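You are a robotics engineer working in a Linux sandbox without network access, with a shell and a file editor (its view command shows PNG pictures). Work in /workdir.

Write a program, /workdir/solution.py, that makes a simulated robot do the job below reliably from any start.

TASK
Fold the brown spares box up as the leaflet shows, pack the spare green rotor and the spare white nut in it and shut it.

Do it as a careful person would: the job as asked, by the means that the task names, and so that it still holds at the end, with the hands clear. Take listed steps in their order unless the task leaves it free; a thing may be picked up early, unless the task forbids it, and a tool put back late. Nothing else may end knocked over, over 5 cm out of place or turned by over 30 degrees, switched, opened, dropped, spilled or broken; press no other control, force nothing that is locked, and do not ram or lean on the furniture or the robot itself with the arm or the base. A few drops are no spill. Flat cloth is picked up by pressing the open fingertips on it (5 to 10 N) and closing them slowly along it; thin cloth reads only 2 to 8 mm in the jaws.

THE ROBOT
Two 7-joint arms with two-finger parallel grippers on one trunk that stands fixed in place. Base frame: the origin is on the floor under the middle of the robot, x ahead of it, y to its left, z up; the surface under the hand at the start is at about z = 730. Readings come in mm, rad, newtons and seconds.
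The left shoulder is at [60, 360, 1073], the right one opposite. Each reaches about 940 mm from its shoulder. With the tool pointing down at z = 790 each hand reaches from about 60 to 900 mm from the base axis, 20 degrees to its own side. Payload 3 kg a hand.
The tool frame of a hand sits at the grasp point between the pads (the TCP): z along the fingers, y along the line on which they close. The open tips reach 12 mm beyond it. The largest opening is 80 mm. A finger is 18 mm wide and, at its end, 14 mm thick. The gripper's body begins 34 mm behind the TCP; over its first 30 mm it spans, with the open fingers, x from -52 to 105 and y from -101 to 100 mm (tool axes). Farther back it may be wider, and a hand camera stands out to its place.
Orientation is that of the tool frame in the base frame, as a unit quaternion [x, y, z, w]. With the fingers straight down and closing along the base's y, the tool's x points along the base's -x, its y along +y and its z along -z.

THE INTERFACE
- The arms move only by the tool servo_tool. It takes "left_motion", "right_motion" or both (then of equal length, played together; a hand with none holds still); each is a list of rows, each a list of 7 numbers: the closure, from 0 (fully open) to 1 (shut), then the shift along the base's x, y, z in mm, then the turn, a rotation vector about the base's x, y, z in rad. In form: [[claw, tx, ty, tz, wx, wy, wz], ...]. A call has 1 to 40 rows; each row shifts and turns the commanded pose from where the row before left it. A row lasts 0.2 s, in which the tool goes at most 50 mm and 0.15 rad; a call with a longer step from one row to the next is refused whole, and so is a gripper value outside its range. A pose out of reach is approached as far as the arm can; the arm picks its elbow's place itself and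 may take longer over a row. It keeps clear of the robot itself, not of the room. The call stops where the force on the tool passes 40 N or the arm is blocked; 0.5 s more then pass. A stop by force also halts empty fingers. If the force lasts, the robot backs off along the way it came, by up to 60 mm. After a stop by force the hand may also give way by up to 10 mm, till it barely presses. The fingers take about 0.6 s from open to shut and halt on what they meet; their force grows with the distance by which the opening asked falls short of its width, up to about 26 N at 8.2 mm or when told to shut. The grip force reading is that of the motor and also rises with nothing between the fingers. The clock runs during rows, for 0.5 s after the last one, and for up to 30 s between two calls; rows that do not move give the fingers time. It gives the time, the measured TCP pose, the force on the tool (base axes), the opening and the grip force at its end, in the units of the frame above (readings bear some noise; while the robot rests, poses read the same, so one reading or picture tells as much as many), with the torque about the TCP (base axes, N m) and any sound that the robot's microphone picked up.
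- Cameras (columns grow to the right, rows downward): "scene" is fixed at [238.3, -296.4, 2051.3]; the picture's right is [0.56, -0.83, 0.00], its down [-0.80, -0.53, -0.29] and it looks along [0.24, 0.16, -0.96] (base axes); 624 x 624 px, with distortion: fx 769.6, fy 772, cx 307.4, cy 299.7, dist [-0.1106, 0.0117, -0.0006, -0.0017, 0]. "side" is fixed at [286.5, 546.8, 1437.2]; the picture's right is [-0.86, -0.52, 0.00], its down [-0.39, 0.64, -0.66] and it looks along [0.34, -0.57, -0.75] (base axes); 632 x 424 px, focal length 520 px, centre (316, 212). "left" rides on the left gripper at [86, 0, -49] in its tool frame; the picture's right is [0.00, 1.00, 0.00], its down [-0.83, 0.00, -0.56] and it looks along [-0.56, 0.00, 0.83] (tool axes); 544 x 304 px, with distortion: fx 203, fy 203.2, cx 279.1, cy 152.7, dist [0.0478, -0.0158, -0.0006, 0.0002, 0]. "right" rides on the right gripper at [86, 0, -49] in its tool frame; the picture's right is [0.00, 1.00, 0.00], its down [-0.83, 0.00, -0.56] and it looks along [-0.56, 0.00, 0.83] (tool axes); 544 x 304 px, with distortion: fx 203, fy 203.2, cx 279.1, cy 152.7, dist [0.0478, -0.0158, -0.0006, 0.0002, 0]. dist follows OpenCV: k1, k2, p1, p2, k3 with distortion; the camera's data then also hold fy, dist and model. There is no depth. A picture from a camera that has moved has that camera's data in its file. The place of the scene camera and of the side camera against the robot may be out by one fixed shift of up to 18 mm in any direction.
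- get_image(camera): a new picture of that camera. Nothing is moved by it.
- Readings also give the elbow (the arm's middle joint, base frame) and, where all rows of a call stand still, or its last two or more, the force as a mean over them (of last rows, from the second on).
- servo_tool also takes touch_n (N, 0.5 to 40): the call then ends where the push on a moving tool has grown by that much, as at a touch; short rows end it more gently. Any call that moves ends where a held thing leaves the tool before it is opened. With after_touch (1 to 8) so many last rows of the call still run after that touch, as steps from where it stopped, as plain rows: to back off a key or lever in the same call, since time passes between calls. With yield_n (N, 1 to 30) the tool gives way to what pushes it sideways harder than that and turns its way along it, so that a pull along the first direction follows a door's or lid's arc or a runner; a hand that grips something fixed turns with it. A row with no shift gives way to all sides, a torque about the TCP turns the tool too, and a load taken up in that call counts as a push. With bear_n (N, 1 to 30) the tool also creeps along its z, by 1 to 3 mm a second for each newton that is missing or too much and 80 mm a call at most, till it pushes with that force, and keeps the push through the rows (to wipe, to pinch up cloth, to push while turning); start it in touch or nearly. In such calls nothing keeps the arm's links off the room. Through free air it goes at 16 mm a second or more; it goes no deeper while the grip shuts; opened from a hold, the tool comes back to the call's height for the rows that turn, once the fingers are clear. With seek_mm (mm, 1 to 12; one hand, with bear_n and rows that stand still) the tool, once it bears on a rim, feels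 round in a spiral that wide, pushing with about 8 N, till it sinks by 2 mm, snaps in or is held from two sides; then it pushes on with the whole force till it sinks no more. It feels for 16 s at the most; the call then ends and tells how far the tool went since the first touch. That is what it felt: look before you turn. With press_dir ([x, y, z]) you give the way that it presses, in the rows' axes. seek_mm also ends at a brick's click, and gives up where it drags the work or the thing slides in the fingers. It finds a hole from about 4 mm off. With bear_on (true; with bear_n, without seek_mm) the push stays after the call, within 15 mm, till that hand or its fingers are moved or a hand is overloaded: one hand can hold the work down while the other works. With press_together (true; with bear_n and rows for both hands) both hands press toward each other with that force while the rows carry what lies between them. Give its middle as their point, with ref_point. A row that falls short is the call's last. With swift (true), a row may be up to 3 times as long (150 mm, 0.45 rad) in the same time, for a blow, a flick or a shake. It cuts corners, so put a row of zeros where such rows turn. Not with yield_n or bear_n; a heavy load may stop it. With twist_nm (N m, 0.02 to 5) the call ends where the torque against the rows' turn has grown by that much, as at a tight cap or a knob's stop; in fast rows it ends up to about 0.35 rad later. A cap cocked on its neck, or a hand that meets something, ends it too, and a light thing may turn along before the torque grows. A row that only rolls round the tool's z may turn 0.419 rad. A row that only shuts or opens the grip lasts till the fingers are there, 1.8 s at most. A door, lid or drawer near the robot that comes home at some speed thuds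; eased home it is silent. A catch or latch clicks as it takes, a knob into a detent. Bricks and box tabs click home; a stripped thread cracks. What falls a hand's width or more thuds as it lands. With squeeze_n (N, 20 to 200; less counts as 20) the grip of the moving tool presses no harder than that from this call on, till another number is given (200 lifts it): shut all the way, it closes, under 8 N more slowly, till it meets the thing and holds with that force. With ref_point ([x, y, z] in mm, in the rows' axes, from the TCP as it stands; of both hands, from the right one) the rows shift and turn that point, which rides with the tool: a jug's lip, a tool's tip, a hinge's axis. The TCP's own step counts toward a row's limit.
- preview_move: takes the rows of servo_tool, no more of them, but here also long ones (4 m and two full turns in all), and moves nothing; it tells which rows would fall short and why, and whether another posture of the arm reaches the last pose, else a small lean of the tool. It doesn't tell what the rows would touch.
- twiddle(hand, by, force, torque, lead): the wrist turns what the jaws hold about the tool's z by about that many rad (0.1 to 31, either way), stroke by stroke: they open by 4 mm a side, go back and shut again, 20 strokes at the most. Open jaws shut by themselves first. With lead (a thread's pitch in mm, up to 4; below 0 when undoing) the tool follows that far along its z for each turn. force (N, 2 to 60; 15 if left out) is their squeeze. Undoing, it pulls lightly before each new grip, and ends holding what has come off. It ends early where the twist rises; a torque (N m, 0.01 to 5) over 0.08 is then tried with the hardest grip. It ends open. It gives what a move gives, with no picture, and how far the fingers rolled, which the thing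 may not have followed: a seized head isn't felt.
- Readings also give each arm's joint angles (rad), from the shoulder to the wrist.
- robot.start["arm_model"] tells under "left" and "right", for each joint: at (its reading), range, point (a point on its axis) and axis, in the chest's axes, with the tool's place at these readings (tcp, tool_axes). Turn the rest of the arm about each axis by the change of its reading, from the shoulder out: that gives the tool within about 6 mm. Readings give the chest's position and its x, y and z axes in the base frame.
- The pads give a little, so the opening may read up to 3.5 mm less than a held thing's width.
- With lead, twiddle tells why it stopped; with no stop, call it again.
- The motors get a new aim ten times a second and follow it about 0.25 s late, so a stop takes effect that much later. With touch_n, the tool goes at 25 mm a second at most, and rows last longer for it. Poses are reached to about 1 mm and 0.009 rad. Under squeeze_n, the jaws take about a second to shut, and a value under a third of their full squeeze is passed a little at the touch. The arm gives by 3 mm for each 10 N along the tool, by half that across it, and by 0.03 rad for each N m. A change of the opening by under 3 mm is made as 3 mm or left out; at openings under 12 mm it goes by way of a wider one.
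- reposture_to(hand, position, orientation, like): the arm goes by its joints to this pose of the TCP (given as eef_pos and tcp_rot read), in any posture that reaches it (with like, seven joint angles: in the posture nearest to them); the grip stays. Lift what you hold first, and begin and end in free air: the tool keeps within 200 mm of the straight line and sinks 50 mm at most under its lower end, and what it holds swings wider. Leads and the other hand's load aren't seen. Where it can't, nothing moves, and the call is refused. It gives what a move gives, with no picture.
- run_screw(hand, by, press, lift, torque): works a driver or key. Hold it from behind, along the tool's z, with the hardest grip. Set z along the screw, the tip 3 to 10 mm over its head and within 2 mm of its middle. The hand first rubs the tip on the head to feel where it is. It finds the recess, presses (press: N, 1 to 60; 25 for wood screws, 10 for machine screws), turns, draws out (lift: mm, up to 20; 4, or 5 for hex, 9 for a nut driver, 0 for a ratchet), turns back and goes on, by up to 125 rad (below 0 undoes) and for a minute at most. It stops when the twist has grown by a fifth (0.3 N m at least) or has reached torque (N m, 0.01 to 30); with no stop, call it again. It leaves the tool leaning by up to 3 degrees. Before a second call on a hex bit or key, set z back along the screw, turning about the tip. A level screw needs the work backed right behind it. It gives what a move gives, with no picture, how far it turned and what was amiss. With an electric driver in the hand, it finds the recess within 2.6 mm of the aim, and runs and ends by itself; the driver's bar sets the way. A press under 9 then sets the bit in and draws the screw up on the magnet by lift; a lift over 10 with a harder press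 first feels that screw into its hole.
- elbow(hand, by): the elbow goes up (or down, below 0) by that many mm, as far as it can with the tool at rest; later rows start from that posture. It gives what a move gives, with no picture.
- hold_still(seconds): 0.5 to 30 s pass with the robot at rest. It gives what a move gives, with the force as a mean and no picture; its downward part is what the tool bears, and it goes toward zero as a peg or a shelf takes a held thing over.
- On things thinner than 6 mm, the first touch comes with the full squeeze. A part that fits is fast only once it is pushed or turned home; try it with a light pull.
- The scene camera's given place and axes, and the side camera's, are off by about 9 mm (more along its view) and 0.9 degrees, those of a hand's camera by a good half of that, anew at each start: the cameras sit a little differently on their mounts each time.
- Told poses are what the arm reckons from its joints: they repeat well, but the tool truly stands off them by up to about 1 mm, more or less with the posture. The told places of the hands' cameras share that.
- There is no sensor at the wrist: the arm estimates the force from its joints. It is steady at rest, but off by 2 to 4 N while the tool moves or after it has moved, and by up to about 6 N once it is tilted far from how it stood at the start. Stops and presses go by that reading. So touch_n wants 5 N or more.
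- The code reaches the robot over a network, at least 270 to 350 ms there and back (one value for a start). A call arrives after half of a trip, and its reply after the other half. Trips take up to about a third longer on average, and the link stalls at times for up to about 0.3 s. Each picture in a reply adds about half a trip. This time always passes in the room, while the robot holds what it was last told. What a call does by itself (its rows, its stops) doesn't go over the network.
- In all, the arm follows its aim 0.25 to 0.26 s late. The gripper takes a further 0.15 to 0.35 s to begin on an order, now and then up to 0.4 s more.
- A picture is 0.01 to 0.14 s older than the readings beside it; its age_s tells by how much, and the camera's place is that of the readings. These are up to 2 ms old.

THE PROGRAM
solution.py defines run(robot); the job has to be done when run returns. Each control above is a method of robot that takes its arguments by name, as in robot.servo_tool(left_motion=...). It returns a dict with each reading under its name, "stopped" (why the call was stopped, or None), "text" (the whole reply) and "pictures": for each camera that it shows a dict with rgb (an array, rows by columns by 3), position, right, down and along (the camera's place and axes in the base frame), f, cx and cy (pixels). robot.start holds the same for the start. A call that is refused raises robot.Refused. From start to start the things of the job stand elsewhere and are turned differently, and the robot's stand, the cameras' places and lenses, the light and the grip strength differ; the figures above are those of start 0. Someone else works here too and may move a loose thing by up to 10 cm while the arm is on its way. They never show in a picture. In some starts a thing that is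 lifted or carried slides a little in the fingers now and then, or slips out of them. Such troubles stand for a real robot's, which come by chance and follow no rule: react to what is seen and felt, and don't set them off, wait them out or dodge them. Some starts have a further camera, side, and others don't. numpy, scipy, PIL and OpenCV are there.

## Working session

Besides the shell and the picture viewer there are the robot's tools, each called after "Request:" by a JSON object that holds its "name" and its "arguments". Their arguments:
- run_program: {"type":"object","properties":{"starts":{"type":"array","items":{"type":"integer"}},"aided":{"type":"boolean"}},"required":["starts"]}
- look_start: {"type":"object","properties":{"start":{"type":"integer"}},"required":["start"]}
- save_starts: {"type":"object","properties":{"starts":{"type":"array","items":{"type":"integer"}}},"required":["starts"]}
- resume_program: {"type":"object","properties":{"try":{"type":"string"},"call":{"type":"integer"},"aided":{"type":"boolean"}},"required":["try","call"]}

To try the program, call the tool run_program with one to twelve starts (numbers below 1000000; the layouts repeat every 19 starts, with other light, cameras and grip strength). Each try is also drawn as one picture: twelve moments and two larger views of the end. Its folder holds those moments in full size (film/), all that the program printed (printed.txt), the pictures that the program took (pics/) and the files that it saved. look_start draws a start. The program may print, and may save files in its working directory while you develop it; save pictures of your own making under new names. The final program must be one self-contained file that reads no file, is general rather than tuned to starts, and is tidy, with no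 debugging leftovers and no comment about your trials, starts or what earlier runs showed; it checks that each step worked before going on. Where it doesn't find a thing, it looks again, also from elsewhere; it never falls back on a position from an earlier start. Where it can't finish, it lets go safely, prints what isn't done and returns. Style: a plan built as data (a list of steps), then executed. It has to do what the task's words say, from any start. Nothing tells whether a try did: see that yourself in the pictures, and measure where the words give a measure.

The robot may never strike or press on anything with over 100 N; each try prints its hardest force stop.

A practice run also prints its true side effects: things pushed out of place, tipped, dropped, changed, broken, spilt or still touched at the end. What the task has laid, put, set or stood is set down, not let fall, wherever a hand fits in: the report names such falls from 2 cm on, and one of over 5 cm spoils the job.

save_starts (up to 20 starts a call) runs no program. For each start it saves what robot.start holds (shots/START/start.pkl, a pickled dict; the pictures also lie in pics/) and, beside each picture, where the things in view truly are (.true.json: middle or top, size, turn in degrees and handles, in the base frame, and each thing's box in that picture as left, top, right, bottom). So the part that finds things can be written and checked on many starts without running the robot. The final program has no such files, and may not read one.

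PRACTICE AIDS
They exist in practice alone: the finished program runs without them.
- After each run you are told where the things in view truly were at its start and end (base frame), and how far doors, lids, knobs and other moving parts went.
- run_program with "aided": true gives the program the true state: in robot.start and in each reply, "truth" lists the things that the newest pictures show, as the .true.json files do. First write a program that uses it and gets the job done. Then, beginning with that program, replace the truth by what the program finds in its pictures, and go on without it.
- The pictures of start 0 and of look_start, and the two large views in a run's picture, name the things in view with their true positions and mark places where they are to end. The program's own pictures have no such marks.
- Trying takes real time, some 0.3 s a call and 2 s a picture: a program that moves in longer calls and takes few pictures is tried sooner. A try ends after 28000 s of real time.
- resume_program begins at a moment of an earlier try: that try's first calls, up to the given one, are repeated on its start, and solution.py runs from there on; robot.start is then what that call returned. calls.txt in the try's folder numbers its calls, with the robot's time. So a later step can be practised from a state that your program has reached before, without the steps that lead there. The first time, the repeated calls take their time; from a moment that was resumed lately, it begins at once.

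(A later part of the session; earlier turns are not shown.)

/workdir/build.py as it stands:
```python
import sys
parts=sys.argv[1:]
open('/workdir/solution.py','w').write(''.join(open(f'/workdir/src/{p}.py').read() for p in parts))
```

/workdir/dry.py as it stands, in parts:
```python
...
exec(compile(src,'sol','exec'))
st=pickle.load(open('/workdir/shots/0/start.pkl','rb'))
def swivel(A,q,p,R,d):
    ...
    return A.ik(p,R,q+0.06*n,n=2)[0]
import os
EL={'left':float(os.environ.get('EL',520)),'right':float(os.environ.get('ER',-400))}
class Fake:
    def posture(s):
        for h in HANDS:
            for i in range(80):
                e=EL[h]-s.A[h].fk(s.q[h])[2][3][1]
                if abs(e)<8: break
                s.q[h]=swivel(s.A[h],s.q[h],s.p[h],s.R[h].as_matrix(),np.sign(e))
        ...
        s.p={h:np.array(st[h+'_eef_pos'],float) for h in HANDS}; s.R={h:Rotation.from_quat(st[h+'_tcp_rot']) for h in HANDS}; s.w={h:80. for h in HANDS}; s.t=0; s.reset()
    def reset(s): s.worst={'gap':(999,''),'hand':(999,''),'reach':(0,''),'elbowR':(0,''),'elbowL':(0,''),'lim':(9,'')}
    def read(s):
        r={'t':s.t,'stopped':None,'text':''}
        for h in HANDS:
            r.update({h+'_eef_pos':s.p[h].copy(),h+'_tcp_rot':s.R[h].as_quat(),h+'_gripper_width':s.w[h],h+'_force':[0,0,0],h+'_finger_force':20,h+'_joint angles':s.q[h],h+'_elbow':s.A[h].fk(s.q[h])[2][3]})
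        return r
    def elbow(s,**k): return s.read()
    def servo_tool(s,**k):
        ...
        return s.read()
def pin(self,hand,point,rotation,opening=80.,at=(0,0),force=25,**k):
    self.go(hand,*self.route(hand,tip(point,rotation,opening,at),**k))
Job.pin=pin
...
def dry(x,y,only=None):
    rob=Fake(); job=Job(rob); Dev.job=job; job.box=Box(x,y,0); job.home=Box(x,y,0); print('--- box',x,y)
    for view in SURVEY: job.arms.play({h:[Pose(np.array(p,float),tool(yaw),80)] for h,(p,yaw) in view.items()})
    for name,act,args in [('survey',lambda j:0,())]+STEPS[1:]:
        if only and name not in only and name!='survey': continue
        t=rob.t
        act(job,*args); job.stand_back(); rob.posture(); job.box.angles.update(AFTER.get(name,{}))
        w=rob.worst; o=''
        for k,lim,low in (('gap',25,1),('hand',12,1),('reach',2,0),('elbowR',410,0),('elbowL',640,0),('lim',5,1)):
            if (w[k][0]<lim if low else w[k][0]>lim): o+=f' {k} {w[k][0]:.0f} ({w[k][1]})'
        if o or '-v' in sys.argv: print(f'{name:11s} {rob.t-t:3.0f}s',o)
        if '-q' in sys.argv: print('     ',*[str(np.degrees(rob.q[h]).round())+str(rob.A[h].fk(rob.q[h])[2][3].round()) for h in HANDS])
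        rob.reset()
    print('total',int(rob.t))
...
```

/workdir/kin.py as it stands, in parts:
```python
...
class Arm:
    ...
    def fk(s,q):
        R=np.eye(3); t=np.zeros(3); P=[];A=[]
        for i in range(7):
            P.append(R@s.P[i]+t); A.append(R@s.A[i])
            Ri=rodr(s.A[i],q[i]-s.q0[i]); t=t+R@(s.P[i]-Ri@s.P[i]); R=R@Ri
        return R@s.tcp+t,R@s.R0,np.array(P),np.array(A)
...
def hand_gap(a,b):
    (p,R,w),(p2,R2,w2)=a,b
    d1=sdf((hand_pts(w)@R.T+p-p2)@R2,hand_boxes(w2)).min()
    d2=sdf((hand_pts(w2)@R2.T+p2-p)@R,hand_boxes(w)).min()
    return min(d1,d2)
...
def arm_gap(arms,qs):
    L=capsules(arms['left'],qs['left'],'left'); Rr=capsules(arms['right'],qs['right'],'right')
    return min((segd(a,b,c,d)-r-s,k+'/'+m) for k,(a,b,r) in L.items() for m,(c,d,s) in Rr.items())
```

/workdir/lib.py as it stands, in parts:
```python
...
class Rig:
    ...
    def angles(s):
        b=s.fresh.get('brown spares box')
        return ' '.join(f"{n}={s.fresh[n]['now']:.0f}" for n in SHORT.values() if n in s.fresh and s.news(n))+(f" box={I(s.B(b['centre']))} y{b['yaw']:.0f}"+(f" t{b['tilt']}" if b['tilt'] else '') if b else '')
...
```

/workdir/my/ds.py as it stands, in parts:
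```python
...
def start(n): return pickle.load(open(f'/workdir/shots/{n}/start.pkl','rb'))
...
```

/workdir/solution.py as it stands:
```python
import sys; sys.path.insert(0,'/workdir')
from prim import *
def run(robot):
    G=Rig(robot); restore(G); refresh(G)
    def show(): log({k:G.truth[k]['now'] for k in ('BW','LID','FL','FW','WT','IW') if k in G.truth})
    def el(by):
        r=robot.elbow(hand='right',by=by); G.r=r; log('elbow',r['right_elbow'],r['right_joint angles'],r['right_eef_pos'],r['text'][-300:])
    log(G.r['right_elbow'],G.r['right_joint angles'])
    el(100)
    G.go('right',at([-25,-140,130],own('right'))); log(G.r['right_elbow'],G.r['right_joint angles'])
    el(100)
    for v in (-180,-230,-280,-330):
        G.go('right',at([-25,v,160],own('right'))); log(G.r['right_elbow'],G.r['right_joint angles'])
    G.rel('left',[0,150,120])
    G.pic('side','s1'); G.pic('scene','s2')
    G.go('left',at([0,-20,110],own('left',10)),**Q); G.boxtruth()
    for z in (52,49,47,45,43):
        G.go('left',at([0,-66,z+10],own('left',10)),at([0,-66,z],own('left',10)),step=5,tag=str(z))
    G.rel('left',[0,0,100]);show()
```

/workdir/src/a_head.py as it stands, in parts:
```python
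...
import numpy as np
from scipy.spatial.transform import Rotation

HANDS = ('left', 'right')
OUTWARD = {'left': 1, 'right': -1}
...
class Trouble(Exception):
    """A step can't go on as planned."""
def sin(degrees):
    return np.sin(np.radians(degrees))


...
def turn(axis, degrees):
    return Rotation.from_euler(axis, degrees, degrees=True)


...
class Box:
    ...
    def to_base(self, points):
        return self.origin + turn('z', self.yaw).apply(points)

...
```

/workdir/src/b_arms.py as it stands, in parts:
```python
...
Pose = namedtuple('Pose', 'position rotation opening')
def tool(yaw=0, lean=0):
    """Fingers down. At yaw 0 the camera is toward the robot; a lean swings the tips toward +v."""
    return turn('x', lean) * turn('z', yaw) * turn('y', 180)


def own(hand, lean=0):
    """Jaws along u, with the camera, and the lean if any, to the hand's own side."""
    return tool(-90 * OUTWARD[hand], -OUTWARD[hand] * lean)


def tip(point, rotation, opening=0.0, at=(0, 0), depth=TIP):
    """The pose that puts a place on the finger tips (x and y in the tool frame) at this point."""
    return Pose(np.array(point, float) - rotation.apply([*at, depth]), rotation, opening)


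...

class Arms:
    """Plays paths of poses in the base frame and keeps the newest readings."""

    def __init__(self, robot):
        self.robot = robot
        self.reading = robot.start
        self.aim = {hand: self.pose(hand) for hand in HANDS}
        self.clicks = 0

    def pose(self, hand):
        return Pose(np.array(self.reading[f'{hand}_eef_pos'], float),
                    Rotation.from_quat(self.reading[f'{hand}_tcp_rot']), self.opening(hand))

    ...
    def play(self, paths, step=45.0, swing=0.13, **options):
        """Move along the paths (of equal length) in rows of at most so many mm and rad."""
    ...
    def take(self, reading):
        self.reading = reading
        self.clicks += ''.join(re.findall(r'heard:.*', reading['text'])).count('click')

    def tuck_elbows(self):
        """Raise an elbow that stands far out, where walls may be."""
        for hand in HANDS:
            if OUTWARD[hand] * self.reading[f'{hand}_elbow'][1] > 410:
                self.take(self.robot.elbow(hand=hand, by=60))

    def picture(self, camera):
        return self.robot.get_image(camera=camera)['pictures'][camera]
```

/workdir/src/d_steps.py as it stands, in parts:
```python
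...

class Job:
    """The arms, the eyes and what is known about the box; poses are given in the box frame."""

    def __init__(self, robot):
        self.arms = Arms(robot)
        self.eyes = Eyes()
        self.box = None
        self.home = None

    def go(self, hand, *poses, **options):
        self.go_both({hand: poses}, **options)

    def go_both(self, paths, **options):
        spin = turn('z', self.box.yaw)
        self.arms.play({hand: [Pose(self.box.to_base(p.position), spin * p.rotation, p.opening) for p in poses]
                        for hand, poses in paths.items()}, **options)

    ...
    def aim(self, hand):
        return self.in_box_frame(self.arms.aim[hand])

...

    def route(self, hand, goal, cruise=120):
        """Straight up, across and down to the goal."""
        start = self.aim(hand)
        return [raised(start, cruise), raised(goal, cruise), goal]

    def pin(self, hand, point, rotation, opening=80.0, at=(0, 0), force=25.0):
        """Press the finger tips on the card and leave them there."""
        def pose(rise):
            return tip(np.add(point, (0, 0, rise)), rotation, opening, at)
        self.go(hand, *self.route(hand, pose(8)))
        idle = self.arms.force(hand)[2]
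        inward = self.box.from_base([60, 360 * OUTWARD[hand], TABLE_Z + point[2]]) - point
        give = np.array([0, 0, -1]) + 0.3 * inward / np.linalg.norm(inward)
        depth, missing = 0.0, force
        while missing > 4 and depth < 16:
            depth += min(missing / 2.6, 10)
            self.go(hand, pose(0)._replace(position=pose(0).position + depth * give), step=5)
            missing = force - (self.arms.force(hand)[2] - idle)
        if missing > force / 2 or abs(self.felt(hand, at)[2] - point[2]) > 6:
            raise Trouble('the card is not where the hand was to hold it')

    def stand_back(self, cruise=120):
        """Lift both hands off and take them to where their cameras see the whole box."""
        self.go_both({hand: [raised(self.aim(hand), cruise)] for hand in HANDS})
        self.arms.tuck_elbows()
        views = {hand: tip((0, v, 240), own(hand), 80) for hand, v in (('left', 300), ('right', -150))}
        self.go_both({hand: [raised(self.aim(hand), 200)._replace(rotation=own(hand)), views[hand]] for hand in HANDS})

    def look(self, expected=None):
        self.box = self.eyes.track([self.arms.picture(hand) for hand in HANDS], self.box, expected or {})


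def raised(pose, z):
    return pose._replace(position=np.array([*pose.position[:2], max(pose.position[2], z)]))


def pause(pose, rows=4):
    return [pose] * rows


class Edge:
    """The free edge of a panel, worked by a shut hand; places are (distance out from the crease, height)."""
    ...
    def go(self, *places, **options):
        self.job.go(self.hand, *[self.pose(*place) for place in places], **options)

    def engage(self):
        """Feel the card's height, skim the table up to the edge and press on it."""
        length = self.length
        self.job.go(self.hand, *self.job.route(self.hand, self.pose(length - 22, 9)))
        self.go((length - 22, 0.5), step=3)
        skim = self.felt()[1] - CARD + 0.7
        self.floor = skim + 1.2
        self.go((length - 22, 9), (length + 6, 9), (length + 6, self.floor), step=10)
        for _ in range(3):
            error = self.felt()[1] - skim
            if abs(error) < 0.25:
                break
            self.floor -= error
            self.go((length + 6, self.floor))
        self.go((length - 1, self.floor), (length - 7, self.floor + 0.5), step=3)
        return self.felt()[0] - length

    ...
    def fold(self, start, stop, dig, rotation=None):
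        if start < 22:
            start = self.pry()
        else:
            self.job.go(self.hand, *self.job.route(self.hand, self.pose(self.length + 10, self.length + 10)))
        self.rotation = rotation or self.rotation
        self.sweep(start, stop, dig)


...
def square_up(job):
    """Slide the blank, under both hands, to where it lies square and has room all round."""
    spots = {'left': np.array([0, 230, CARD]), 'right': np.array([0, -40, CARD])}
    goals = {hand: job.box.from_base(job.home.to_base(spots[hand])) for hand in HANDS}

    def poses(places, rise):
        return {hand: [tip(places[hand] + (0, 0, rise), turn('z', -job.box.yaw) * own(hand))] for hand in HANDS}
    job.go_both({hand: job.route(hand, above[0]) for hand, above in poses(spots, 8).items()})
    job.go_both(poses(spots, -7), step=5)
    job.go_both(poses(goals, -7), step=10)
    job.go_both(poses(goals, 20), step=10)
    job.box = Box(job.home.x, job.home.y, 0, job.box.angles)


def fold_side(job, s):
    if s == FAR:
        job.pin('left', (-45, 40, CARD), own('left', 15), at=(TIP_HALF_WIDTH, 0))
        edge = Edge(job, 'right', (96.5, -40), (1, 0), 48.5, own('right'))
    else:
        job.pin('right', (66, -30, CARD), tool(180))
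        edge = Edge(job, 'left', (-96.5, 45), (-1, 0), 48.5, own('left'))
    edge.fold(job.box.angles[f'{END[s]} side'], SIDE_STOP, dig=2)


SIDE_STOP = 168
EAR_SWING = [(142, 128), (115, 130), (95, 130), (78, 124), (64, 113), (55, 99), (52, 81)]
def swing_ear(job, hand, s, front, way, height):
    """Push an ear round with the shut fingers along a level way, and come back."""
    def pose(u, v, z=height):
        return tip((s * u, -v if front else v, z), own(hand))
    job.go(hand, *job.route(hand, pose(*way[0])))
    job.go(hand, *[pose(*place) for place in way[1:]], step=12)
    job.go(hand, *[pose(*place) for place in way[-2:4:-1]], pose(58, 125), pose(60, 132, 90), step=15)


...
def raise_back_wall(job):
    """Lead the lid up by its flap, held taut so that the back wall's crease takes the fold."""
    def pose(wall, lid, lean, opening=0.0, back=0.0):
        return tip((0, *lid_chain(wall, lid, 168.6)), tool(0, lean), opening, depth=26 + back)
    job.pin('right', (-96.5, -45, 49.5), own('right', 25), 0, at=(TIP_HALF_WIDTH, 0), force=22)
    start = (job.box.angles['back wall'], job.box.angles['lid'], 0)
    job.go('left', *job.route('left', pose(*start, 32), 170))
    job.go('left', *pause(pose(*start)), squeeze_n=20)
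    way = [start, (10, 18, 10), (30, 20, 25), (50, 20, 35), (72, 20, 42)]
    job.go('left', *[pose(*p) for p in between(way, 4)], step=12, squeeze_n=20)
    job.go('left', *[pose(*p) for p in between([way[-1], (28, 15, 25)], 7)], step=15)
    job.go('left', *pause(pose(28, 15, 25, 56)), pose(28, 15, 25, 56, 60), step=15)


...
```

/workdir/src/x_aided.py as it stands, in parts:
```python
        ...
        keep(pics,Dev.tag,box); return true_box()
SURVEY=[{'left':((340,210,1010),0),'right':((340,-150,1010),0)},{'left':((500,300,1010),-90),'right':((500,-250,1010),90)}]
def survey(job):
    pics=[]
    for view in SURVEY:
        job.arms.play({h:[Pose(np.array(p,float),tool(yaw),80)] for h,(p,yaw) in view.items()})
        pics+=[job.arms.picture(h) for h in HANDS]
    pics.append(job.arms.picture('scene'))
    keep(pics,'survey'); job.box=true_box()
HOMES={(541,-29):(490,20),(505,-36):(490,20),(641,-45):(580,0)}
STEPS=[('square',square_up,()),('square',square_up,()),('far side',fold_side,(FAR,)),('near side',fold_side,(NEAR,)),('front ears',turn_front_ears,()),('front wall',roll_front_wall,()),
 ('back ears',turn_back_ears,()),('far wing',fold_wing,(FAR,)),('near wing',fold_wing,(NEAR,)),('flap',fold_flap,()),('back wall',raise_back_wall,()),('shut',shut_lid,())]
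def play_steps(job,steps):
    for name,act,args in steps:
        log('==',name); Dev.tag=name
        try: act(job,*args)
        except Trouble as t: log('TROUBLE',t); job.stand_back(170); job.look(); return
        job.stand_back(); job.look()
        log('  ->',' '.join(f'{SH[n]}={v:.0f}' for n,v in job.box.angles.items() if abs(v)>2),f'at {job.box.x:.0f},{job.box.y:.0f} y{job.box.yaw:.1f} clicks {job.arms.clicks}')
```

```bash
cd /workdir; python3 - <<'E'
s=open('src/a_head.py').read()
s=s.replace("from scipy.spatial","from scipy.optimize import least_squares\nfrom scipy.spatial")
open('src/a_head.py','w').write(s)
s=open('src/b_arms.py').read()
s=s.replace('''class Arms:
    """Plays''','''def posture(start, hand, pose, splay):
    """Joint angles that reach a pose with the elbow swung outward by so many degrees."""
    model = {key: np.array(value, float) for key, value in start['arm_model'][hand].items()
             if key in ('at', 'range', 'point', 'axis', 'tcp', 'tool_axes')}
    axes = model['axis'] / np.linalg.norm(model['axis'], axis=1, keepdims=True)

    def misfit(joints):
        spin, shift = np.eye(3), np.array(start['chest position'], float)
        for index, joint in enumerate(Rotation.from_rotvec(axes * (joints - model['at'])[:, None]).as_matrix()):
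            point = model['point'][index]
            shift, spin = shift + spin @ (point - joint @ point), spin @ joint
            if index == 3:
                rise = -OUTWARD[hand] * ELBOW_SIGN * (spin @ axes[3])[2]
        twist = pose.rotation.inv() * Rotation.from_matrix(spin @ model['tool_axes'].T)
        return [*(shift + spin @ model['tcp'] - pose.position), *(300 * twist.as_rotvec()), 30 * (rise - sin(splay))]
    low, high = model['range'].T
    return least_squares(misfit, np.radians([0, 25, 10, 135, 0, 25, -70]), bounds=(low + 0.05, high - 0.05)).x


ELBOW_SIGN = 1
SPLAY = {'left': 25, 'right': 5}


class Arms:
    """Plays''')
a=s.index("    def tuck_elbows"); b=s.index("    def picture")
s=s[:a]+'''    def fly(self, hand, pose, splay=None):
        """Go through free air by the joints, which keeps the elbows off each other and off the walls."""
        joints = posture(self.robot.start, hand, pose, SPLAY[hand] if splay is None else splay)
        try:
            self.take(self.robot.reposture_to(hand=hand, position=pose.position.tolist(),
                                              orientation=pose.rotation.as_quat().tolist(), like=joints.tolist()))
        except self.robot.Refused as refusal:
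            raise Trouble(f'the {hand} arm has no way there: {refusal}') from refusal
        if self.reading['stopped']:
            self.aim = {h: self.pose(h)._replace(opening=self.aim[h].opening) for h in HANDS}
            raise Trouble(self.reading['stopped'])
        self.aim[hand] = pose._replace(opening=self.aim[hand].opening)

'''+s[b:]
open('src/b_arms.py','w').write(s)

s=open('src/d_steps.py').read()
a=s.index("    def route("); b=s.index("    def pin(")
s=s[:a]+'''    def hover(self, hand, goal, cruise=CRUISE, splay=None):
        """Go straight up and then across, to above the goal."""
        if self.aim(hand).position[2] < cruise - 1:
            self.go(hand, raised(self.aim(hand), cruise))
        above = raised(goal, cruise)
        self.arms.fly(hand, Pose(self.box.to_base(above.position), turn('z', self.box.yaw) * above.rotation, 0), splay)

    def reach(self, hand, goal, cruise=CRUISE, splay=None):
        self.hover(hand, goal, cruise, splay)
        self.go(hand, raised(goal, cruise - 20), raised(goal, cruise - 40), goal)

'''+s[b:]
s=s.replace("class Job:","CRUISE = 125\n\n\nclass Job:")
s=s.replace("self.go(hand, *self.route(hand, pose(8)))","self.reach(hand, pose(8), splay=splay)").replace("at=(0, 0), force=25.0)","at=(0, 0), force=25.0, splay=None)")
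a=s.index("    def stand_back("); b=s.index("    def look(")
s=s[:a]+'''    def stand_back(self, cruise=CRUISE):
        """Lift both hands off and take them to where their cameras see the whole box."""
        self.go_both({hand: [raised(self.aim(hand), cruise)] for hand in HANDS})
        views = {hand: tip((0, v, 180), own(hand), 80) for hand, v in (('left', 300), ('right', -140))}
        for hand in sorted(HANDS, key=lambda h: -OUTWARD[h] * (views[h].position - self.aim(h).position)[1]):
            self.hover(hand, views[hand], cruise)
        self.go_both({hand: pause(views[hand], 2) for hand in HANDS})

'''+s[b:]
s=s.replace("self.job.go(self.hand, *self.job.route(self.hand, self.pose(length - 22, 9)))","self.job.reach(self.hand, self.pose(length - 22, 9))")
s=s.replace("self.job.go(self.hand, *self.job.route(self.hand, self.pose(self.length + 10, self.length + 10)))","self.job.reach(self.hand, self.pose(self.length + 10, self.length + 10))")
s=s.replace("    job.go_both({hand: job.route(hand, above[0]) for hand, above in poses(spots, 8).items()})\n","    for hand, (above,) in poses(spots, 8).items():\n        job.hover(hand, above)\n    job.go_both(poses(spots, 8))\n")
s=s.replace("job.go(hand, *job.route(hand, pose(*way[0])))","job.reach(hand, pose(*way[0]))")
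s=s.replace("job.go('left', *job.route('left', pose(*start, 32), 170))","job.reach('left', pose(*start, 32), 170)")
open('src/d_steps.py','w').write(s)
s=open('src/x_aided.py').read()
s=s.replace("job.arms.play({h:[Pose(np.array(p,float),tool(yaw),80)] for h,(p,yaw) in view.items()})","for h,(p,yaw) in view.items(): job.arms.fly(h,Pose(np.array(p,float),tool(yaw),80))")
s=s.replace("(340,210,1010)","(400,230,980)").replace("(340,-150,1010)","(400,-170,980)").replace("(500,300,1010)","(500,300,980)").replace("(500,-250,1010)","(500,-230,980)")
open('src/x_aided.py','w').write(s)
s=open('dry.py').read()
s=s.replace("self.go(hand,*self.route(hand,tip(point,rotation,opening,at),**k))","self.reach(hand,tip(point,rotation,opening,at),**k)")
s=s.replace("job.arms.play({h:[Pose(np.array(p,float),tool(yaw),80)] for h,(p,yaw) in view.items()})","[job.arms.fly(h,Pose(np.array(p,float),tool(yaw),80)) for h,(p,yaw) in view.items()]")
s=s.replace(" rob.posture();","")
s=s.replace("    def elbow(s,**k)","""    Refused=KeyError
    def upd(s,key,v,low,note):
        if (v<s.worst[key][0]) if low else (v>s.worst[key][0]): s.worst[key]=(v,note)
    def reposture_to(s,hand,position,orientation,like):
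        where='fly'+hand[0]+'<'+[f for f in traceback.extract_stack()[:-1] if f.name not in('fly','hover','reach','<listcomp>')][-1].name
        h=hand; q0=s.q[h]; p0=s.p[h]; p1=np.array(position); q1=np.array(like); s.t+=2.5
        s.upd('reach',np.linalg.norm(s.A[h].fk(q1)[0]-p1),False,where)
        for k in np.linspace(0,1,9):
            s.q[h]=q0+(q1-q0)*k; p,R,P,_=s.A[h].fk(s.q[h]); s.p[h]=p; s.R[h]=Rotation.from_matrix(R)
            g,nm=kin.arm_gap(s.A,s.q); s.upd('gap',g,True,where+':'+nm); s.upd('elbow'+h[0].upper(),abs(P[3][1]),False,where)
            s.upd('sink',min(p0[2],p1[2])-p[2],False,where)
            if np.linalg.norm(s.p['left']-s.p['right'])<260: s.upd('hand',kin.hand_gap(*[(s.p[h],s.R[h].as_matrix(),s.w[h]) for h in HANDS]),True,where)
        s.p[h]=p1; s.R[h]=Rotation.from_quat(orientation)
        return s.read()
    def elbow(s,**k)""")
s=s.replace("'lim':(9,'')}","'lim':(9,''),'sink':(0,'')}").replace("('lim',5,1))","('lim',5,1),('sink',20,0))")
s=s.replace("st=pickle","import os\nSPLAY.update(left=float(os.environ.get('SL',25)),right=float(os.environ.get('SR',5)))\nst=pickle",1)
open('dry.py','w').write(s)
E
python3 dry.py -q 490,20 square
```

```text
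--- box 490.0 20.0
      [ 84. -25. -82. 147. -38.  43. -57.][ 127.  492. 1364.] [-22.   6.  51. 138.  -8.  38. -55.][ 165. -333. 1381.]
square       18s  sink 35 (flyl<square_up)
      [ 84. -25. -82. 147. -38.  43. -57.][ 127.  492. 1364.] [-22.   6.  51. 138.  -8.  38. -55.][ 165. -333. 1381.]
total 35
```

```bash
cd /workdir; python3 - <<'E'
s=open('src/b_arms.py').read()
s=s.replace("ELBOW_SIGN * ","").replace("ELBOW_SIGN = 1\n","")
s=s.replace("""        return [*(shift + spin @ model['tcp'] - pose.position), *(300 * twist.as_rotvec()), 30 * (rise - sin(splay))]""",
"""        return [*(shift + spin @ model['tcp'] - pose.position), *(300 * twist.as_rotvec()),
                30 * (rise - sin(splay)), 2.5 * joints[0], 2.5 * joints[2]]""")
s=s.replace("np.radians([0, 25, 10, 135, 0, 25, -70])","np.radians([-20, 30, 30, 135, 0, 25, -70])")
open('src/b_arms.py','w').write(s)
E
python3 dry.py -q 490,20 square; time python3 dry.py 490,20 430,100 580,-20
```

```text
--- box 490.0 20.0
      [ 83. -25. -81. 148. -37.  43. -58.][ 127.  489. 1365.] [ -3.   5.  32. 138.  -4.  38. -58.][ 158. -321. 1382.]
square       18s  sink 33 (flyl<square_up)
      [ 83. -25. -81. 148. -37.  43. -58.][ 127.  489. 1365.] [ -3.   5.  32. 138.  -4.  38. -58.][ 158. -321. 1382.]
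total 35
--- box 490.0 20.0
square       18s  sink 33 (flyl<square_up)
far side     36s  gap 23 (stand_back:l6/knob) hand 4 (sweep) sink 35 (flyl<pin)
near side    36s  gap -23 (sweep:l6/knob) hand -4 (sweep) sink 95 (flyl<stand_back)
front ears   33s  sink 30 (flyl<pin)
front wall   68s  hand 3 (roll_front_wall) sink 30 (flyl<pin)
far wing     36s  sink 41 (flyl<stand_back)
flap         38s  sink 106 (flyl<stand_back)
back wall    31s  gap 8 (raise_back_wall:knob/fork)
shut         37s  elbowL 644 (shut_lid)
total 422
--- box 430.0 100.0
far side     36s  hand 4 (sweep) sink 57 (flyl<stand_back)
near side    36s  gap -3 (sweep:l6/knob) hand -4 (sweep)
front wall   68s  hand 3 (flyl<stand_back)
back ears    36s  gap -18 (swing_ear:knob/knob) reach 19 (flyl<swing_ear) lim 0 (reachl4)
far wing     36s  sink 54 (flyl<stand_back)
near wing    36s  gap -19 (reach:knob/knob) reach 83 (stand_backl) lim 0 (reachl4) sink 67 (flyl<stand_back)
back wall    31s  gap -27 (raise_back_wall:knob/fork)
total 422
--- box 580.0 -20.0
survey        7s  sink 34 (flyl<stand_back)
far side     36s  gap 8 (sweep:l6/knob) hand 4 (sweep)
near side    36s  gap -43 (sweep:l6/knob) hand -4 (sweep)
front wall   68s  hand 3 (roll_front_wall)
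back wall    31s  gap 8 (raise_back_wall:knob/fork)
total 422
real	0m23.350s
user	0m23.379s
sys	0m0.127s
```

```bash
cd /workdir; python3 - <<'E'
s=open('src/b_arms.py').read()
s=s.replace("    low, high = model['range'].T\n","    low, high = model['range'].T.copy()\n    low[1] = -0.25\n")
open('src/b_arms.py','w').write(s)
s=open('dry.py').read()
s=s.replace("        s.p[h]=p1; s.R","        if '-f' in sys.argv: print('   ',where.ljust(16),p1,np.degrees(q1),P[3])\n        s.p[h]=p1; s.R")
open('dry.py','w').write(s)
E
python3 dry.py -f 490,20 | cut -c1-130
```

```text
--- box 490.0 20.0
    flyl<dry         [400. 230. 980.] [ 22. -11.  -2. 151.  -0.  45.  21.] [  77.  355. 1399.]
    flyr<dry         [ 400. -170.  980.] [ 30. -11.  -0. 149.  -0.  45.  29.] [  76. -352. 1399.]
    flyl<dry         [500. 300. 980.] [-102.   28.  110.  143.  -34.   53.  -57.] [ 110.  498. 1365.]
    flyr<dry         [ 500. -230.  980.] [-111.   12.  127.  142.  -14.   47.  -63.] [ 114. -401. 1392.]
    flyl<stand_back  [490. 320. 922.] [ 70. -11. -66. 149. -18.  37. -72.] [ 120.  415. 1389.]
    flyr<stand_back  [ 490. -120.  922.] [ -3.   5.  32. 138.  -4.  38. -58.] [ 158. -321. 1382.]
survey        7s  reach 51 (flyl<dry) sink 123 (flyl<dry)
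    flyl<square_up   [490. 250. 855.] [-62.  26.  70. 145. -46.  35. -43.] [ 205.  467. 1345.]
    flyr<square_up   [490. -20. 855.] [ 23.  21.  15. 128. -10.  33. -45.] [ 223. -268. 1341.]
    flyr<stand_back  [ 490. -120.  922.] [ -3.   5.  32. 138.  -4.  38. -58.] [ 158. -321. 1382.]
    flyl<stand_back  [490. 320. 922.] [ 70. -11. -66. 149. -18.  37. -72.] [ 120.  415. 1389.]
square       18s  sink 45 (flyl<square_up)
    flyl<pin         [445.  54. 855.] [-31.  28.  60. 143. -35.  19. -33.] [ 256.  396. 1332.]
    flyr<engage      [627. -20. 855.] [ 23.  35.   9. 101.  -7.  44. -54.] [ 285. -251. 1283.]
    flyl<stand_back  [490. 320. 922.] [ 70. -11. -66. 149. -18.  37. -72.] [ 120.  415. 1389.]
    flyr<stand_back  [ 490. -120.  922.] [ -3.   5.  32. 138.  -4.  38. -58.] [ 158. -321. 1382.]
far side     36s  gap 23 (stand_back:l6/knob) hand 4 (sweep) sink 47 (flyl<pin)
    flyr<pin         [556. -10. 855.] [  24.   28.   11.  115.   -8.   38. -139.] [ 254. -255. 1314.]
    flyl<engage      [353.  65. 855.] [-39.  25.  77. 150. -49.  34. -11.] [ 228.  395. 1351.]
    flyl<stand_back  [490. 320. 922.] [ 70. -11. -66. 149. -18.  37. -72.] [ 120.  415. 1389.]
    flyr<stand_back  [ 490. -120.  922.] [ -3.   5.  32. 138.  -4.  38. -58.] [ 158. -321. 1382.]
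near side    36s  gap -23 (sweep:l6/knob) hand -4 (sweep) sink 103 (flyl<stand_back)
    flyl<pin         [473. 140. 855.] [-42.  27.  65. 141. -45.  36.  59.] [ 239.  420. 1339.]
    flyr<swing_ear   [ 348. -108.  855.] [ 25.  -1.  16. 159.   1.  21. -49.] [ 118. -307. 1390.]
    flyr<swing_ear   [ 632. -108.  855.] [ 14.  30.  10. 110.  -8.  40. -61.] [ 279. -290. 1305.]
    flyl<stand_back  [490. 320. 922.] [ 70. -11. -66. 149. -18.  37. -72.] [ 120.  415. 1389.]
    flyr<stand_back  [ 490. -120.  922.] [ -3.   5.  32. 138.  -4.  38. -58.] [ 158. -321. 1382.]
front ears   33s  sink 41 (flyl<pin)
    flyl<pin         [473. 140. 855.] [-42.  27.  65. 141. -45.  36.  59.] [ 239.  420. 1339.]
    flyr<engage      [ 540. -166.  855.] [   5.   17.   17.  134.   -9.   30. -151.] [ 225. -323. 1353.]
    flyl<stand_back  [490. 320. 922.] [ 70. -11. -66. 149. -18.  37. -72.] [ 120.  415. 1389.]
    flyr<stand_back  [ 490. -120.  922.] [ -3.   5.  32. 138.  -4.  38. -58.] [ 158. -321. 1382.]
front wall   68s  hand 3 (roll_front_wall) sink 41 (flyl<pin)
    flyr<pin         [490. -68. 855.] [ 15.  16.  18. 137.   9.  22. -67.] [ 212. -294. 1355.]
    flyl<swing_ear   [348. 148. 855.] [104. -11. -75. 163. -29.  23. -33.] [ 147.  381. 1387.]
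    flyl<swing_ear   [632. 148. 855.] [-20.  37.  43. 112. -36.  45. -47.] [ 304.  391. 1288.]
    flyl<stand_back  [490. 320. 922.] [ 70. -11. -66. 149. -18.  37. -72.] [ 120.  415. 1389.]
    flyr<stand_back  [ 490. -120.  922.] [ -3.   5.  32. 138.  -4.  38. -58.] [ 158. -321. 1382.]
    flyr<pin         [475. 195. 855.] [ 44.  36.   9. 105.  14.  26. -51.] [ 233. -175. 1279.]
    flyl<engage      [615. 288. 855.] [-42.  33.  49. 123. -39.  41. -57.] [ 262.  458. 1310.]
    flyr<stand_back  [ 490. -120.  922.] [ -3.   5.  32. 138.  -4.  38. -58.] [ 158. -321. 1382.]
    flyl<stand_back  [490. 320. 922.] [ 70. -11. -66. 149. -18.  37. -72.] [ 120.  415. 1389.]
far wing     36s  sink 55 (flyl<stand_back)
    flyr<pin         [505. 195. 855.] [ 43.  39.   9. 100.  14.  29. -53.] [ 245. -173. 1267.]
    flyl<engage      [365. 288. 855.] [ 43. -11. -36. 171. -20.  20. -63.] [  95.  393. 1396.]
    flyr<stand_back  [ 490. -120.  922.] [ -3.   5.  32. 138.  -4.  38. -58.] [ 158. -321. 1382.]
    flyl<stand_back  [490. 320. 922.] [ 70. -11. -66. 149. -18.  37. -72.] [ 120.  415. 1389.]
near wing    36s  gap -15 (engage:knob/knob) reach 2 (flyl<engage) lim 3 (reachl4) sink 36 (flyl<stand_back)
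    flyr<pin         [490. 195. 855.] [ 43.  38.   9. 102.  14.  27. -52.] [ 239. -174. 1273.]
    flyl<engage      [490. 358. 855.] [-80.  25.  73. 148. -47.  34.  34.] [ 165.  501. 1348.]
    flyr<stand_back  [ 490. -120.  922.] [ -3.   5.  32. 138.  -4.  38. -58.] [ 158. -321. 1382.]
    flyl<stand_back  [490. 320. 922.] [ 70. -11. -66. 149. -18.  37. -72.] [ 120.  415. 1389.]
flap         38s  sink 112 (flyl<stand_back)
    flyr<pin         [394. -22. 855.] [  22.   11.   26.  146.   65.   13. -106.] [ 171. -276. 1368.]
    flyl<raise_back_wall [490. 326. 900.] [ 85. -11. -83. 150. -21.  34.  20.] [ 137.  420. 1385.]
    flyr<stand_back  [ 490. -120.  922.] [ -3.   5.  32. 138.  -4.  38. -58.] [ 158. -321. 1382.]
    flyl<stand_back  [490. 320. 922.] [ 70. -11. -66. 149. -18.  37. -72.] [ 120.  415. 1389.]
back wall    31s  gap 8 (raise_back_wall:knob/fork)
    flyr<pin         [465. -63. 855.] [  16.   14.   20.  141.   55.   19. -106.] [ 198. -291. 1361.]
    flyl<stand_back  [490. 320. 922.] [ 70. -11. -66. 149. -18.  37. -72.] [ 120.  415. 1389.]
    flyr<stand_back  [ 490. -120.  922.] [ -3.   5.  32. 138.  -4.  38. -58.] [ 158. -321. 1382.]
total 422
```

```bash
cd /workdir; python3 - <<'E'
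import sys,pickle,glob,numpy as np
from kin import *
st=pickle.load(open('/workdir/shots/0/start.pkl','rb')); arms={h:Arm(st,h) for h in ('left','right')}
ok={};bad=[]
for f in sorted(glob.glob('runs/*/data.pkl')):
    with open(f,'rb') as fh:
        while True:
            try: r,c,tag=pickle.load(fh)
            except EOFError: break
            g,n=arm_gap(arms,{h:r[h+'_joint angles'] for h in arms})
            k=[k for k in r if 'out of reach' in k]
            if k and 'other arm' in str(r[k[0]]): bad.append((f[5:8],round(g),n))
            elif g<20: ok.setdefault(n,[]).append((round(g),f[5:8],tag[:6]))
print(bad)
for n in ok: print(n,sorted(ok[n])[:8])
E
```

```text
[('018', 50, 'l7/l6'), ('018', 6, 'l7/fork'), ('030', -1, 'knob/l6')]
l6/knob [(-7, '042', '152'), (-5, '020', 'u136'), (1, '042', '120'), (3, '042', '152'), (3, '042', '152'), (4, '030', '152'), (7, '029', '143'), (8, '029', '135')]
l7/knob [(12, '042', '120'), (18, '029', '110')]
knob/knob [(0, '054', '172'), (12, '031', 'RF172'), (13, '054', ''), (18, '054', ''), (18, '054', '120'), (19, '054', 'LW pre')]
knob/l6 [(-2, '055', ''), (-1, '055', ''), (1, '055', 'RW pre'), (4, '055', ''), (4, '055', ''), (4, '055', 'arc'), (5, '055', ''), (11, '054', '')]
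knob/l7 [(1, '054', '120')]
fork/l7 [(-11, '054', '172')]
l7/l7 [(20, '054', '145')]
```

```bash
cd /workdir; python3 - <<'E'
s=open('src/b_arms.py').read()
s=s.replace("    low, high = model['range'].T.copy()\n    low[1] = -0.25\n","    low, high = model['range'].T\n")
s=s.replace("2.5 * joints[0], 2.5 * joints[2]]","*(3 * (joints - easy)[[0, 2]])]")
s=s.replace("np.radians([-20, 30, 30, 135, 0, 25, -70])","easy")
s=s.replace("    axes = model['axis'] /","    easy = np.radians(EASY_JOINTS[hand])\n    axes = model['axis'] /")
s=s.replace("SPLAY = {","EASY_JOINTS = {'left': (-60, 30, 70, 140, -45, 35, -50), 'right': (10, 22, 15, 132, -8, 32, -60)}\nSPLAY = {")
open('src/b_arms.py','w').write(s)
s=open('src/d_steps.py').read()
a=s.index("def fold_side("); b=s.index("SIDE_STOP = ")
s=s[:a]+'''def fold_side(job, s):
    worker, holder = ('right', 'left') if s == FAR else ('left', 'right')
    other_up = job.box.angles[f'{END[-s]} side'] > 20
    job.pin(holder, (-s * (0 if other_up else 40), 48 * s, CARD), own(holder, 18), 50 if other_up else 80, (TIP_HALF_WIDTH, 0))
    edge = Edge(job, worker, (96.5 * s, -45 * s), (s, 0), 48.5, own(worker))
    edge.fold(job.box.angles[f'{END[s]} side'], SIDE_STOP, dig=2)


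'''+s[b:]
open('src/d_steps.py','w').write(s)
s=open('src/x_aided.py').read()
import re
s=re.sub(r"SURVEY=.*","SURVEY=[{'left':((520,300,960),-90),'right':((520,-230,960),90)},{'left':((540,210,950),180),'right':((540,-130,950),180)}]",s,1)
s=s.replace("('far side',fold_side,(FAR,)),('near side',fold_side,(NEAR,))","('near side',fold_side,(NEAR,)),('far side',fold_side,(FAR,))")
open('src/x_aided.py','w').write(s)
s=open('dry.py').read()
s=s.replace("def pin(self,hand,point,rotation,opening=80.,at=(0,0),force=25,**k)","def pin(self,hand,point,rotation,opening=80.,at=(0,0),force=25,**k)")
open('dry.py','w').write(s)
E
python3 dry.py 490,20 450,80 580,-20
```

```text
--- box 490.0 20.0
survey        7s  sink 35 (flyl<dry)
near side    36s  gap -18 (sweep:l6/knob)
front wall   68s  hand 3 (roll_front_wall)
back wall    31s  gap 6 (raise_back_wall:knob/fork) sink 52 (flyl<raise_back_wall)
shut         37s  elbowL 646 (shut_lid)
total 422
--- box 450.0 80.0
survey        7s  sink 50 (flyl<stand_back)
square       18s  sink 49 (flyl<square_up)
near side    36s  gap -4 (sweep:l6/knob) sink 90 (flyl<stand_back)
far side     36s  sink 46 (flyl<pin)
front ears   33s  sink 46 (flyl<pin)
front wall   68s  hand 3 (roll_front_wall) sink 46 (flyl<pin)
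back ears    36s  lim 4 (reachl4) sink 72 (flyl<swing_ear)
far wing     36s  sink 55 (flyl<stand_back)
near wing    36s  reach 10 (flyl<engage) lim 0 (sweepl4) sink 114 (flyl<stand_back)
flap         38s  sink 103 (flyl<stand_back)
back wall    31s  gap 7 (raise_back_wall:knob/fork)
total 422
--- box 580.0 -20.0
survey        7s  sink 35 (flyl<dry)
near side    36s  gap -21 (sweep:l6/knob)
far side     36s  gap 22 (engage:l7/knob)
front wall   68s  hand 3 (roll_front_wall)
back wall    31s  gap 8 (raise_back_wall:knob/fork)
total 422<stdin>:22: DeprecationWarning: 'count' is passed as positional argument
```

```bash
cd /workdir; sed -i "s/edge.fold(job.box.angles\[f'{END\[s\]} side'\], SIDE_STOP, dig=2)/edge.fold(job.box.angles[f'{END[s]} side'], SIDE_STOP, dig=2, rotation=own(worker, 12))/" src/d_steps.py; python3 dry.py -f 450,80 | grep -v flyr\<stand | cut -c1-130 | awk '!s[$0]++'
```

```text
--- box 450.0 80.0
    flyl<dry         [520. 300. 960.] [-92.  26. 100. 140. -34.  50. -58.] [ 136.  488. 1364.]
    flyr<dry         [ 520. -230.  960.] [ 16.  -3.  -1. 140.  -0.  43. -74.] [ 126. -342. 1392.]
    flyl<dry         [540. 210. 950.] [ -66.   25.   85.  134.  -34.   49. -139.] [ 192.  456. 1356.]
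    flyr<dry         [ 540. -130.  950.] [  -1.    8.   27.  129.   -5.   44. -151.] [ 175. -325. 1377.]
    flyl<stand_back  [450. 380. 922.] [ 57. -24. -65. 155. -34.  41. -68.] [  70.  481. 1376.]
survey        7s  sink 50 (flyl<stand_back)
    flyl<square_up   [450. 310. 855.] [-84.  25.  83. 154. -50.  33. -47.] [ 155.  495. 1354.]
    flyr<square_up   [450.  40. 855.] [ 30.  22.  15. 125. -10.  34. -37.] [ 215. -244. 1336.]
square       18s  sink 49 (flyl<square_up)
    flyr<pin         [490.  37. 855.] [ 28.  23.  14. 127.  24.  20. -71.] [ 225. -249. 1332.]
    flyl<engage      [313. 125. 855.] [-65.  25.  95. 162. -54.  32. -10.] [ 189.  441. 1362.]
near side    36s  gap 15 (pry:l6/knob) sink 78 (flyl<stand_back)
    flyl<pin         [450. 123. 855.] [-48.  28.  67. 150. -30.  16. -46.] [ 233.  439. 1338.]
    flyr<engage      [587.  35. 855.] [ 28.  35.   9. 102.  -8.  43. -48.] [ 272. -230. 1284.]
far side     36s  sink 46 (flyl<pin)
    flyl<pin         [433. 200. 855.] [-65.  25.  79. 152. -50.  34.  58.] [ 197.  460. 1352.]
    flyr<swing_ear   [308. -48. 855.] [ 15.   2.  36. 157.  -3.  22. -37.] [ 121. -293. 1387.]
    flyr<swing_ear   [592. -48. 855.] [ 20.  29.  11. 112.  -8.  39. -54.] [ 267. -269. 1309.]
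front ears   33s  sink 46 (flyl<pin)
    flyr<engage      [ 500. -106.  855.] [  11.   16.   18.  136.  -10.   30. -143.] [ 214. -305. 1356.]
front wall   68s  hand 3 (roll_front_wall) sink 46 (flyl<pin)
    flyr<pin         [450.  -8. 855.] [ 22.  17.  19. 137.   7.  21. -56.] [ 204. -273. 1353.]
    flyl<swing_ear   [308. 208. 855.] [-94.  28. 108. 171. -58.  32. -20.] [ 128.  493. 1363.]
    flyl<swing_ear   [592. 208. 855.] [-36.  33.  52. 124. -41.  41. -47.] [ 273.  436. 1309.]
back ears    36s  lim 4 (reachl4) sink 72 (flyl<swing_ear)
    flyr<pin         [435. 255. 855.] [ 50.  40.   9.  99.   9.  27. -42.] [ 221. -149. 1263.]
    flyl<engage      [575. 348. 855.] [-58.  30.  57. 132. -43.  39. -59.] [ 223.  492. 1323.]
far wing     36s  sink 55 (flyl<stand_back)
    flyr<pin         [465. 255. 855.] [ 48.  43.   8.  94.  10.  30. -44.] [ 233. -147. 1251.]
    flyl<engage      [325. 348. 855.] [-118.   50.   97.  171.  -75.   52.  -40.] [  22.  605. 1285.]
near wing    36s  reach 10 (flyl<engage) lim 0 (sweepl4) sink 114 (flyl<stand_back)
    flyr<pin         [450. 255. 855.] [ 49.  41.   9.  96.  10.  28. -43.] [ 227. -148. 1257.]
    flyl<engage      [450. 418. 855.] [-100.   25.   82.  154.  -50.   33.   27.] [ 116.  516. 1354.]
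flap         38s  sink 103 (flyl<stand_back)
    flyr<pin         [354.  38. 855.] [ 33.  14.  24. 143.  67.   9. -99.] [ 165. -250. 1362.]
    flyl<raise_back_wall [450. 386. 900.] [ 65. -23. -74. 155. -38.  38.  24.] [  87.  488. 1372.]
back wall    31s  gap 7 (raise_back_wall:knob/fork)
    flyr<pin         [425.  -3. 855.] [  25.   15.   21.  140.   58.   15. -101.] [ 189. -267. 1358.]
total 422
```

```bash
cd /workdir; sed -i "s/    low, high = model\['range'\].T$/    low, high = model['range'].T.copy()\n    low[1] = easy[1] - 0.5/" src/b_arms.py; sed -i "s/views = {hand: tip((0, v, 180)/views = {hand: tip((max(0, 510 - self.box.x), v, 180)/" src/d_steps.py; python3 dry.py 450,80 490,20; cat > src/t.py <<'E'
def run(robot):
    job=Job(Spy(robot)); Dev.job=job; survey(job); job.home=Box(490,20,0)
    play_steps(job,STEPS[:6])
E
python3 build.py a_head b_arms d_steps dev x_aided t
```

```text
--- box 450.0 80.0
survey        7s  sink 35 (flyl<dry)
near side    36s  gap 15 (pry:l6/knob)
front wall   68s  hand 3 (roll_front_wall)
back ears    36s  lim 4 (reachl4)
near wing    36s  reach 10 (flyl<engage) lim 0 (sweepl4)
back wall    31s  gap 7 (raise_back_wall:knob/fork)
shut         37s  elbowL 652 (shut_lid)
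total 422
--- box 490.0 20.0
survey        7s  sink 35 (flyl<dry)
near side    36s  gap 10 (pry:l6/knob)
front wall   68s  hand 3 (roll_front_wall)
back wall    31s  gap 9 (raise_back_wall:knob/fork)
shut         37s  elbowL 646 (shut_lid)
total 422
```

Request:
{"name": "run_program", "arguments": {"starts": [0], "aided": true}}

```text
start 0: the program crashed; ended at 66 s after 40 calls; force stops 0; side effects: none; picture: runs/069_start0/film.png
truly, at the start (base frame, mm): brown spares box middle [541.0, -29.0, 731.0], turned -7.0 degrees; spare green rotor middle [562.0, -396.0, 746.0], turned -139.0 degrees; brown spares box inside top [541.0, -27.0, 733.0], turned -7.0 degrees; spare white nut middle [550.0, -301.0, 743.0], turned -169.0 degrees; brown spares box right side middle [661.0, -43.0, 731.0], turned to 0.0 degrees (shut 90.0, open 0.0); brown spares box right back ear middle [674.0, 69.0, 731.0], turned to 0.0 degrees (shut 90.0, open 0.0); brown spares box back wall middle [554.0, 83.0, 731.0], turned to -0.0 degrees (shut 90.0, open 0.0); brown spares box right front ear middle [647.0, -157.0, 731.0], turned to -0.0 degrees (shut 90.0, open 0.0); brown spares box front wall middle [528.0, -142.0, 731.0], turned to -0.0 degrees (shut 90.0, open 0.0); brown spares box wall top middle [525.0, -169.0, 731.0], turned to -0.0 degrees (shut 90.0, open 0.0); brown spares box left side middle [421.0, -15.0, 731.0], turned to 0.0 degrees (shut 90.0, open 0.0); brown spares box right lid wing middle [677.0, 181.0, 731.0], turned to 0.0 degrees (shut 90.0, open 0.0); spares box leaflet middle [903.0, -4.0, 863.0], turned -87.0 degrees; brown spares box lid middle [567.0, 191.0, 731.0], turned to 0.0 degrees (shut 90.0, open 0.0); brown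 spares box inner wall middle [521.0, -196.0, 731.0], turned to 0.0 degrees (shut 90.0, open 0.0); brown spares box left back ear middle [435.0, 97.0, 731.0], turned to 0.0 degrees (shut 90.0, open 0.0)
truly, at the end (base frame, mm): brown spares box middle [491.0, 20.0, 732.0], turned 0.0 degrees; spare green rotor middle [562.0, -396.0, 746.0], turned -139.0 degrees; brown spares box inside top [491.0, 22.0, 733.0], turned 0.0 degrees; spare white nut middle [550.0, -301.0, 743.0], turned -169.0 degrees; brown spares box front wall middle [491.0, -93.0, 732.0], turned to 0.0 degrees (shut 90.0, open 0.0); brown spares box right side middle [612.0, 19.0, 732.0], turned to 0.0 degrees (shut 90.0, open 0.0); brown spares box wall top middle [491.0, -121.0, 732.0], turned to -0.0 degrees (shut 90.0, open 0.0); brown spares box right front ear middle [611.0, -95.0, 732.0], turned to 0.0 degrees (shut 90.0, open 0.0); brown spares box left side middle [370.0, 20.0, 732.0], turned to 0.0 degrees (shut 90.0, open 0.0); brown spares box inner wall middle [491.0, -148.0, 732.0], turned to -0.0 degrees (shut 90.0, open 0.0); brown spares box left back ear middle [371.0, 133.0, 732.0], turned to 0.0 degrees (shut 90.0, open 0.0); brown spares box back wall middle [492.0, 133.0, 732.0], turned to 0.0 degrees (shut 90.0, open 0.0); brown spares box left front ear middle [370.0, -95.0, 732.0], turned to 0.0 degrees (shut 90.0, open 0.0); brown spares box right back ear middle [612.0, 132.0, 732.0], turned to 0.0 degrees (shut 90.0, open 0.0); brown spares box left lid wing middle [381.0, 245.0, 732.0], turned to 0.1 degrees (shut 90.0, open 0.0); brown spares box lid middle [492.0, 241.0, 731.0], turned to -0.0 degrees (shut 90.0, open 0.0)
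truly, parts that move: brown spares box right side turns from 90 (shut) to 0 (open) degrees: 0 at the start, 0 to 0 on the way, 0 at the end; brown spares box right back ear turns from 90 (shut) to 0 (open) degrees: 0 at the start, 0 to 0 on the way, 0 at the end; brown spares box back wall turns from 90 (shut) to 0 (open) degrees: -0 at the start, -0 to -0 on the way, 0 at the end; brown spares box right front ear turns from 90 (shut) to 0 (open) degrees: -0 at the start, -0 to -0 on the way, 0 at the end; brown spares box front wall turns from 90 (shut) to 0 (open) degrees: -0 at the start, -0 to -0 on the way, 0 at the end; brown spares box wall top turns from 90 (shut) to 0 (open) degrees: -0 at the start, -0 to -0 on the way, -0 at the end; brown spares box left side turns from 90 (shut) to 0 (open) degrees: 0 at the start, 0 to 0 on the way, 0 at the end; brown spares box right lid wing turns from 90 (shut) to 0 (open) degrees: 0 at the start, 0 to 0.1 on the way, 0.1 at the end
olution.py", line 371, in pry
    self.crease = self.crease + self.outward * self.engage()
                                               ~~~~~~~~~~~^^
  File "solution.py", line 355, in engage
    self.job.reach(self.hand, self.pose(length - 22, 9))
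    ~~~~~~~~~~~~~~^^^^^^^^^^^^^^^^^^^^^^^^^^^^^^^^^^^^^^
  File "solution.py", line 296, in reach
    self.go(hand, raised(goal, cruise - 20), raised(goal, cruise - 40), goal)
    ~~~~~~~^^^^^^^^^^^^^^^^^^^^^^^^^^^^^^^^^^^^^^^^^^^^^^^^^^^^^^^^^^^^^^^^^^
  File "solution.py", line 269, in go
    self.go_both({hand: poses}, **options)
    ~~~~~~~~~~~~^^^^^^^^^^^^^^^^^^^^^^^^^^
  File "solution.py", line 273, in go_both
    self.arms.play({hand: [Pose(self.box.to_base(p.position), spin * p.rotation, p.opening) for p in poses]
    ~~~~~~~~~~~~~~^^^^^^^^^^^^^^^^^^^^^^^^^^^^^^^^^^^^^^^^^^^^^^^^^^^^^^^^^^^^^^^^^^^^^^^^^^^^^^^^^^^^^^^^^
                    for hand, poses in paths.items()}, **options)
                    ^^^^^^^^^^^^^^^^^^^^^^^^^^^^^^^^^^^^^^^^^^^^^
  File "solution.py", line 206, in play
    raise Trouble(stopped or 'a pose is out of reach')
<run_path>.Trouble: a pose is out of reach

During handling of the above exception, another exception occurred:

Traceback (most recent call last):
  File "solution.py", line 634, in run
    play_steps(job,STEPS[:6])
    ~~~~~~~~~~^^^^^^^^^^^^^^^
  File "solution.py", line 629, in play_steps
    except Trouble as t: log('TROUBLE',t); job.stand_back(170); job.look(); return
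                                           ~~~~~~~~~~~~~~^^^^^
  File "solution.py", line 316, in stand_back
    self.go_both({hand: [raised(self.aim(hand), cruise)] for hand in HANDS})
    ~~~~~~~~~~~~^^^^^^^^^^^^^^^^^^^^^^^^^^^^^^^^^^^^^^^^^^^^^^^^^^^^^^^^^^^^
  File "solution.py", line 273, in go_both
    self.arms.play({hand: [Pose(self.box.to_base(p.position), spin * p.rotation, p.opening) for p in poses]
    ~~~~~~~~~~~~~~^^^^^^^^^^^^^^^^^^^^^^^^^^^^^^^^^^^^^^^^^^^^^^^^^^^^^^^^^^^^^^^^^^^^^^^^^^^^^^^^^^^^^^^^^
  File "solution.py", line 206, in play
    raise Trouble(stopped or 'a pose is out of reach')
<run_path>.Trouble: a pose is out of reach
```

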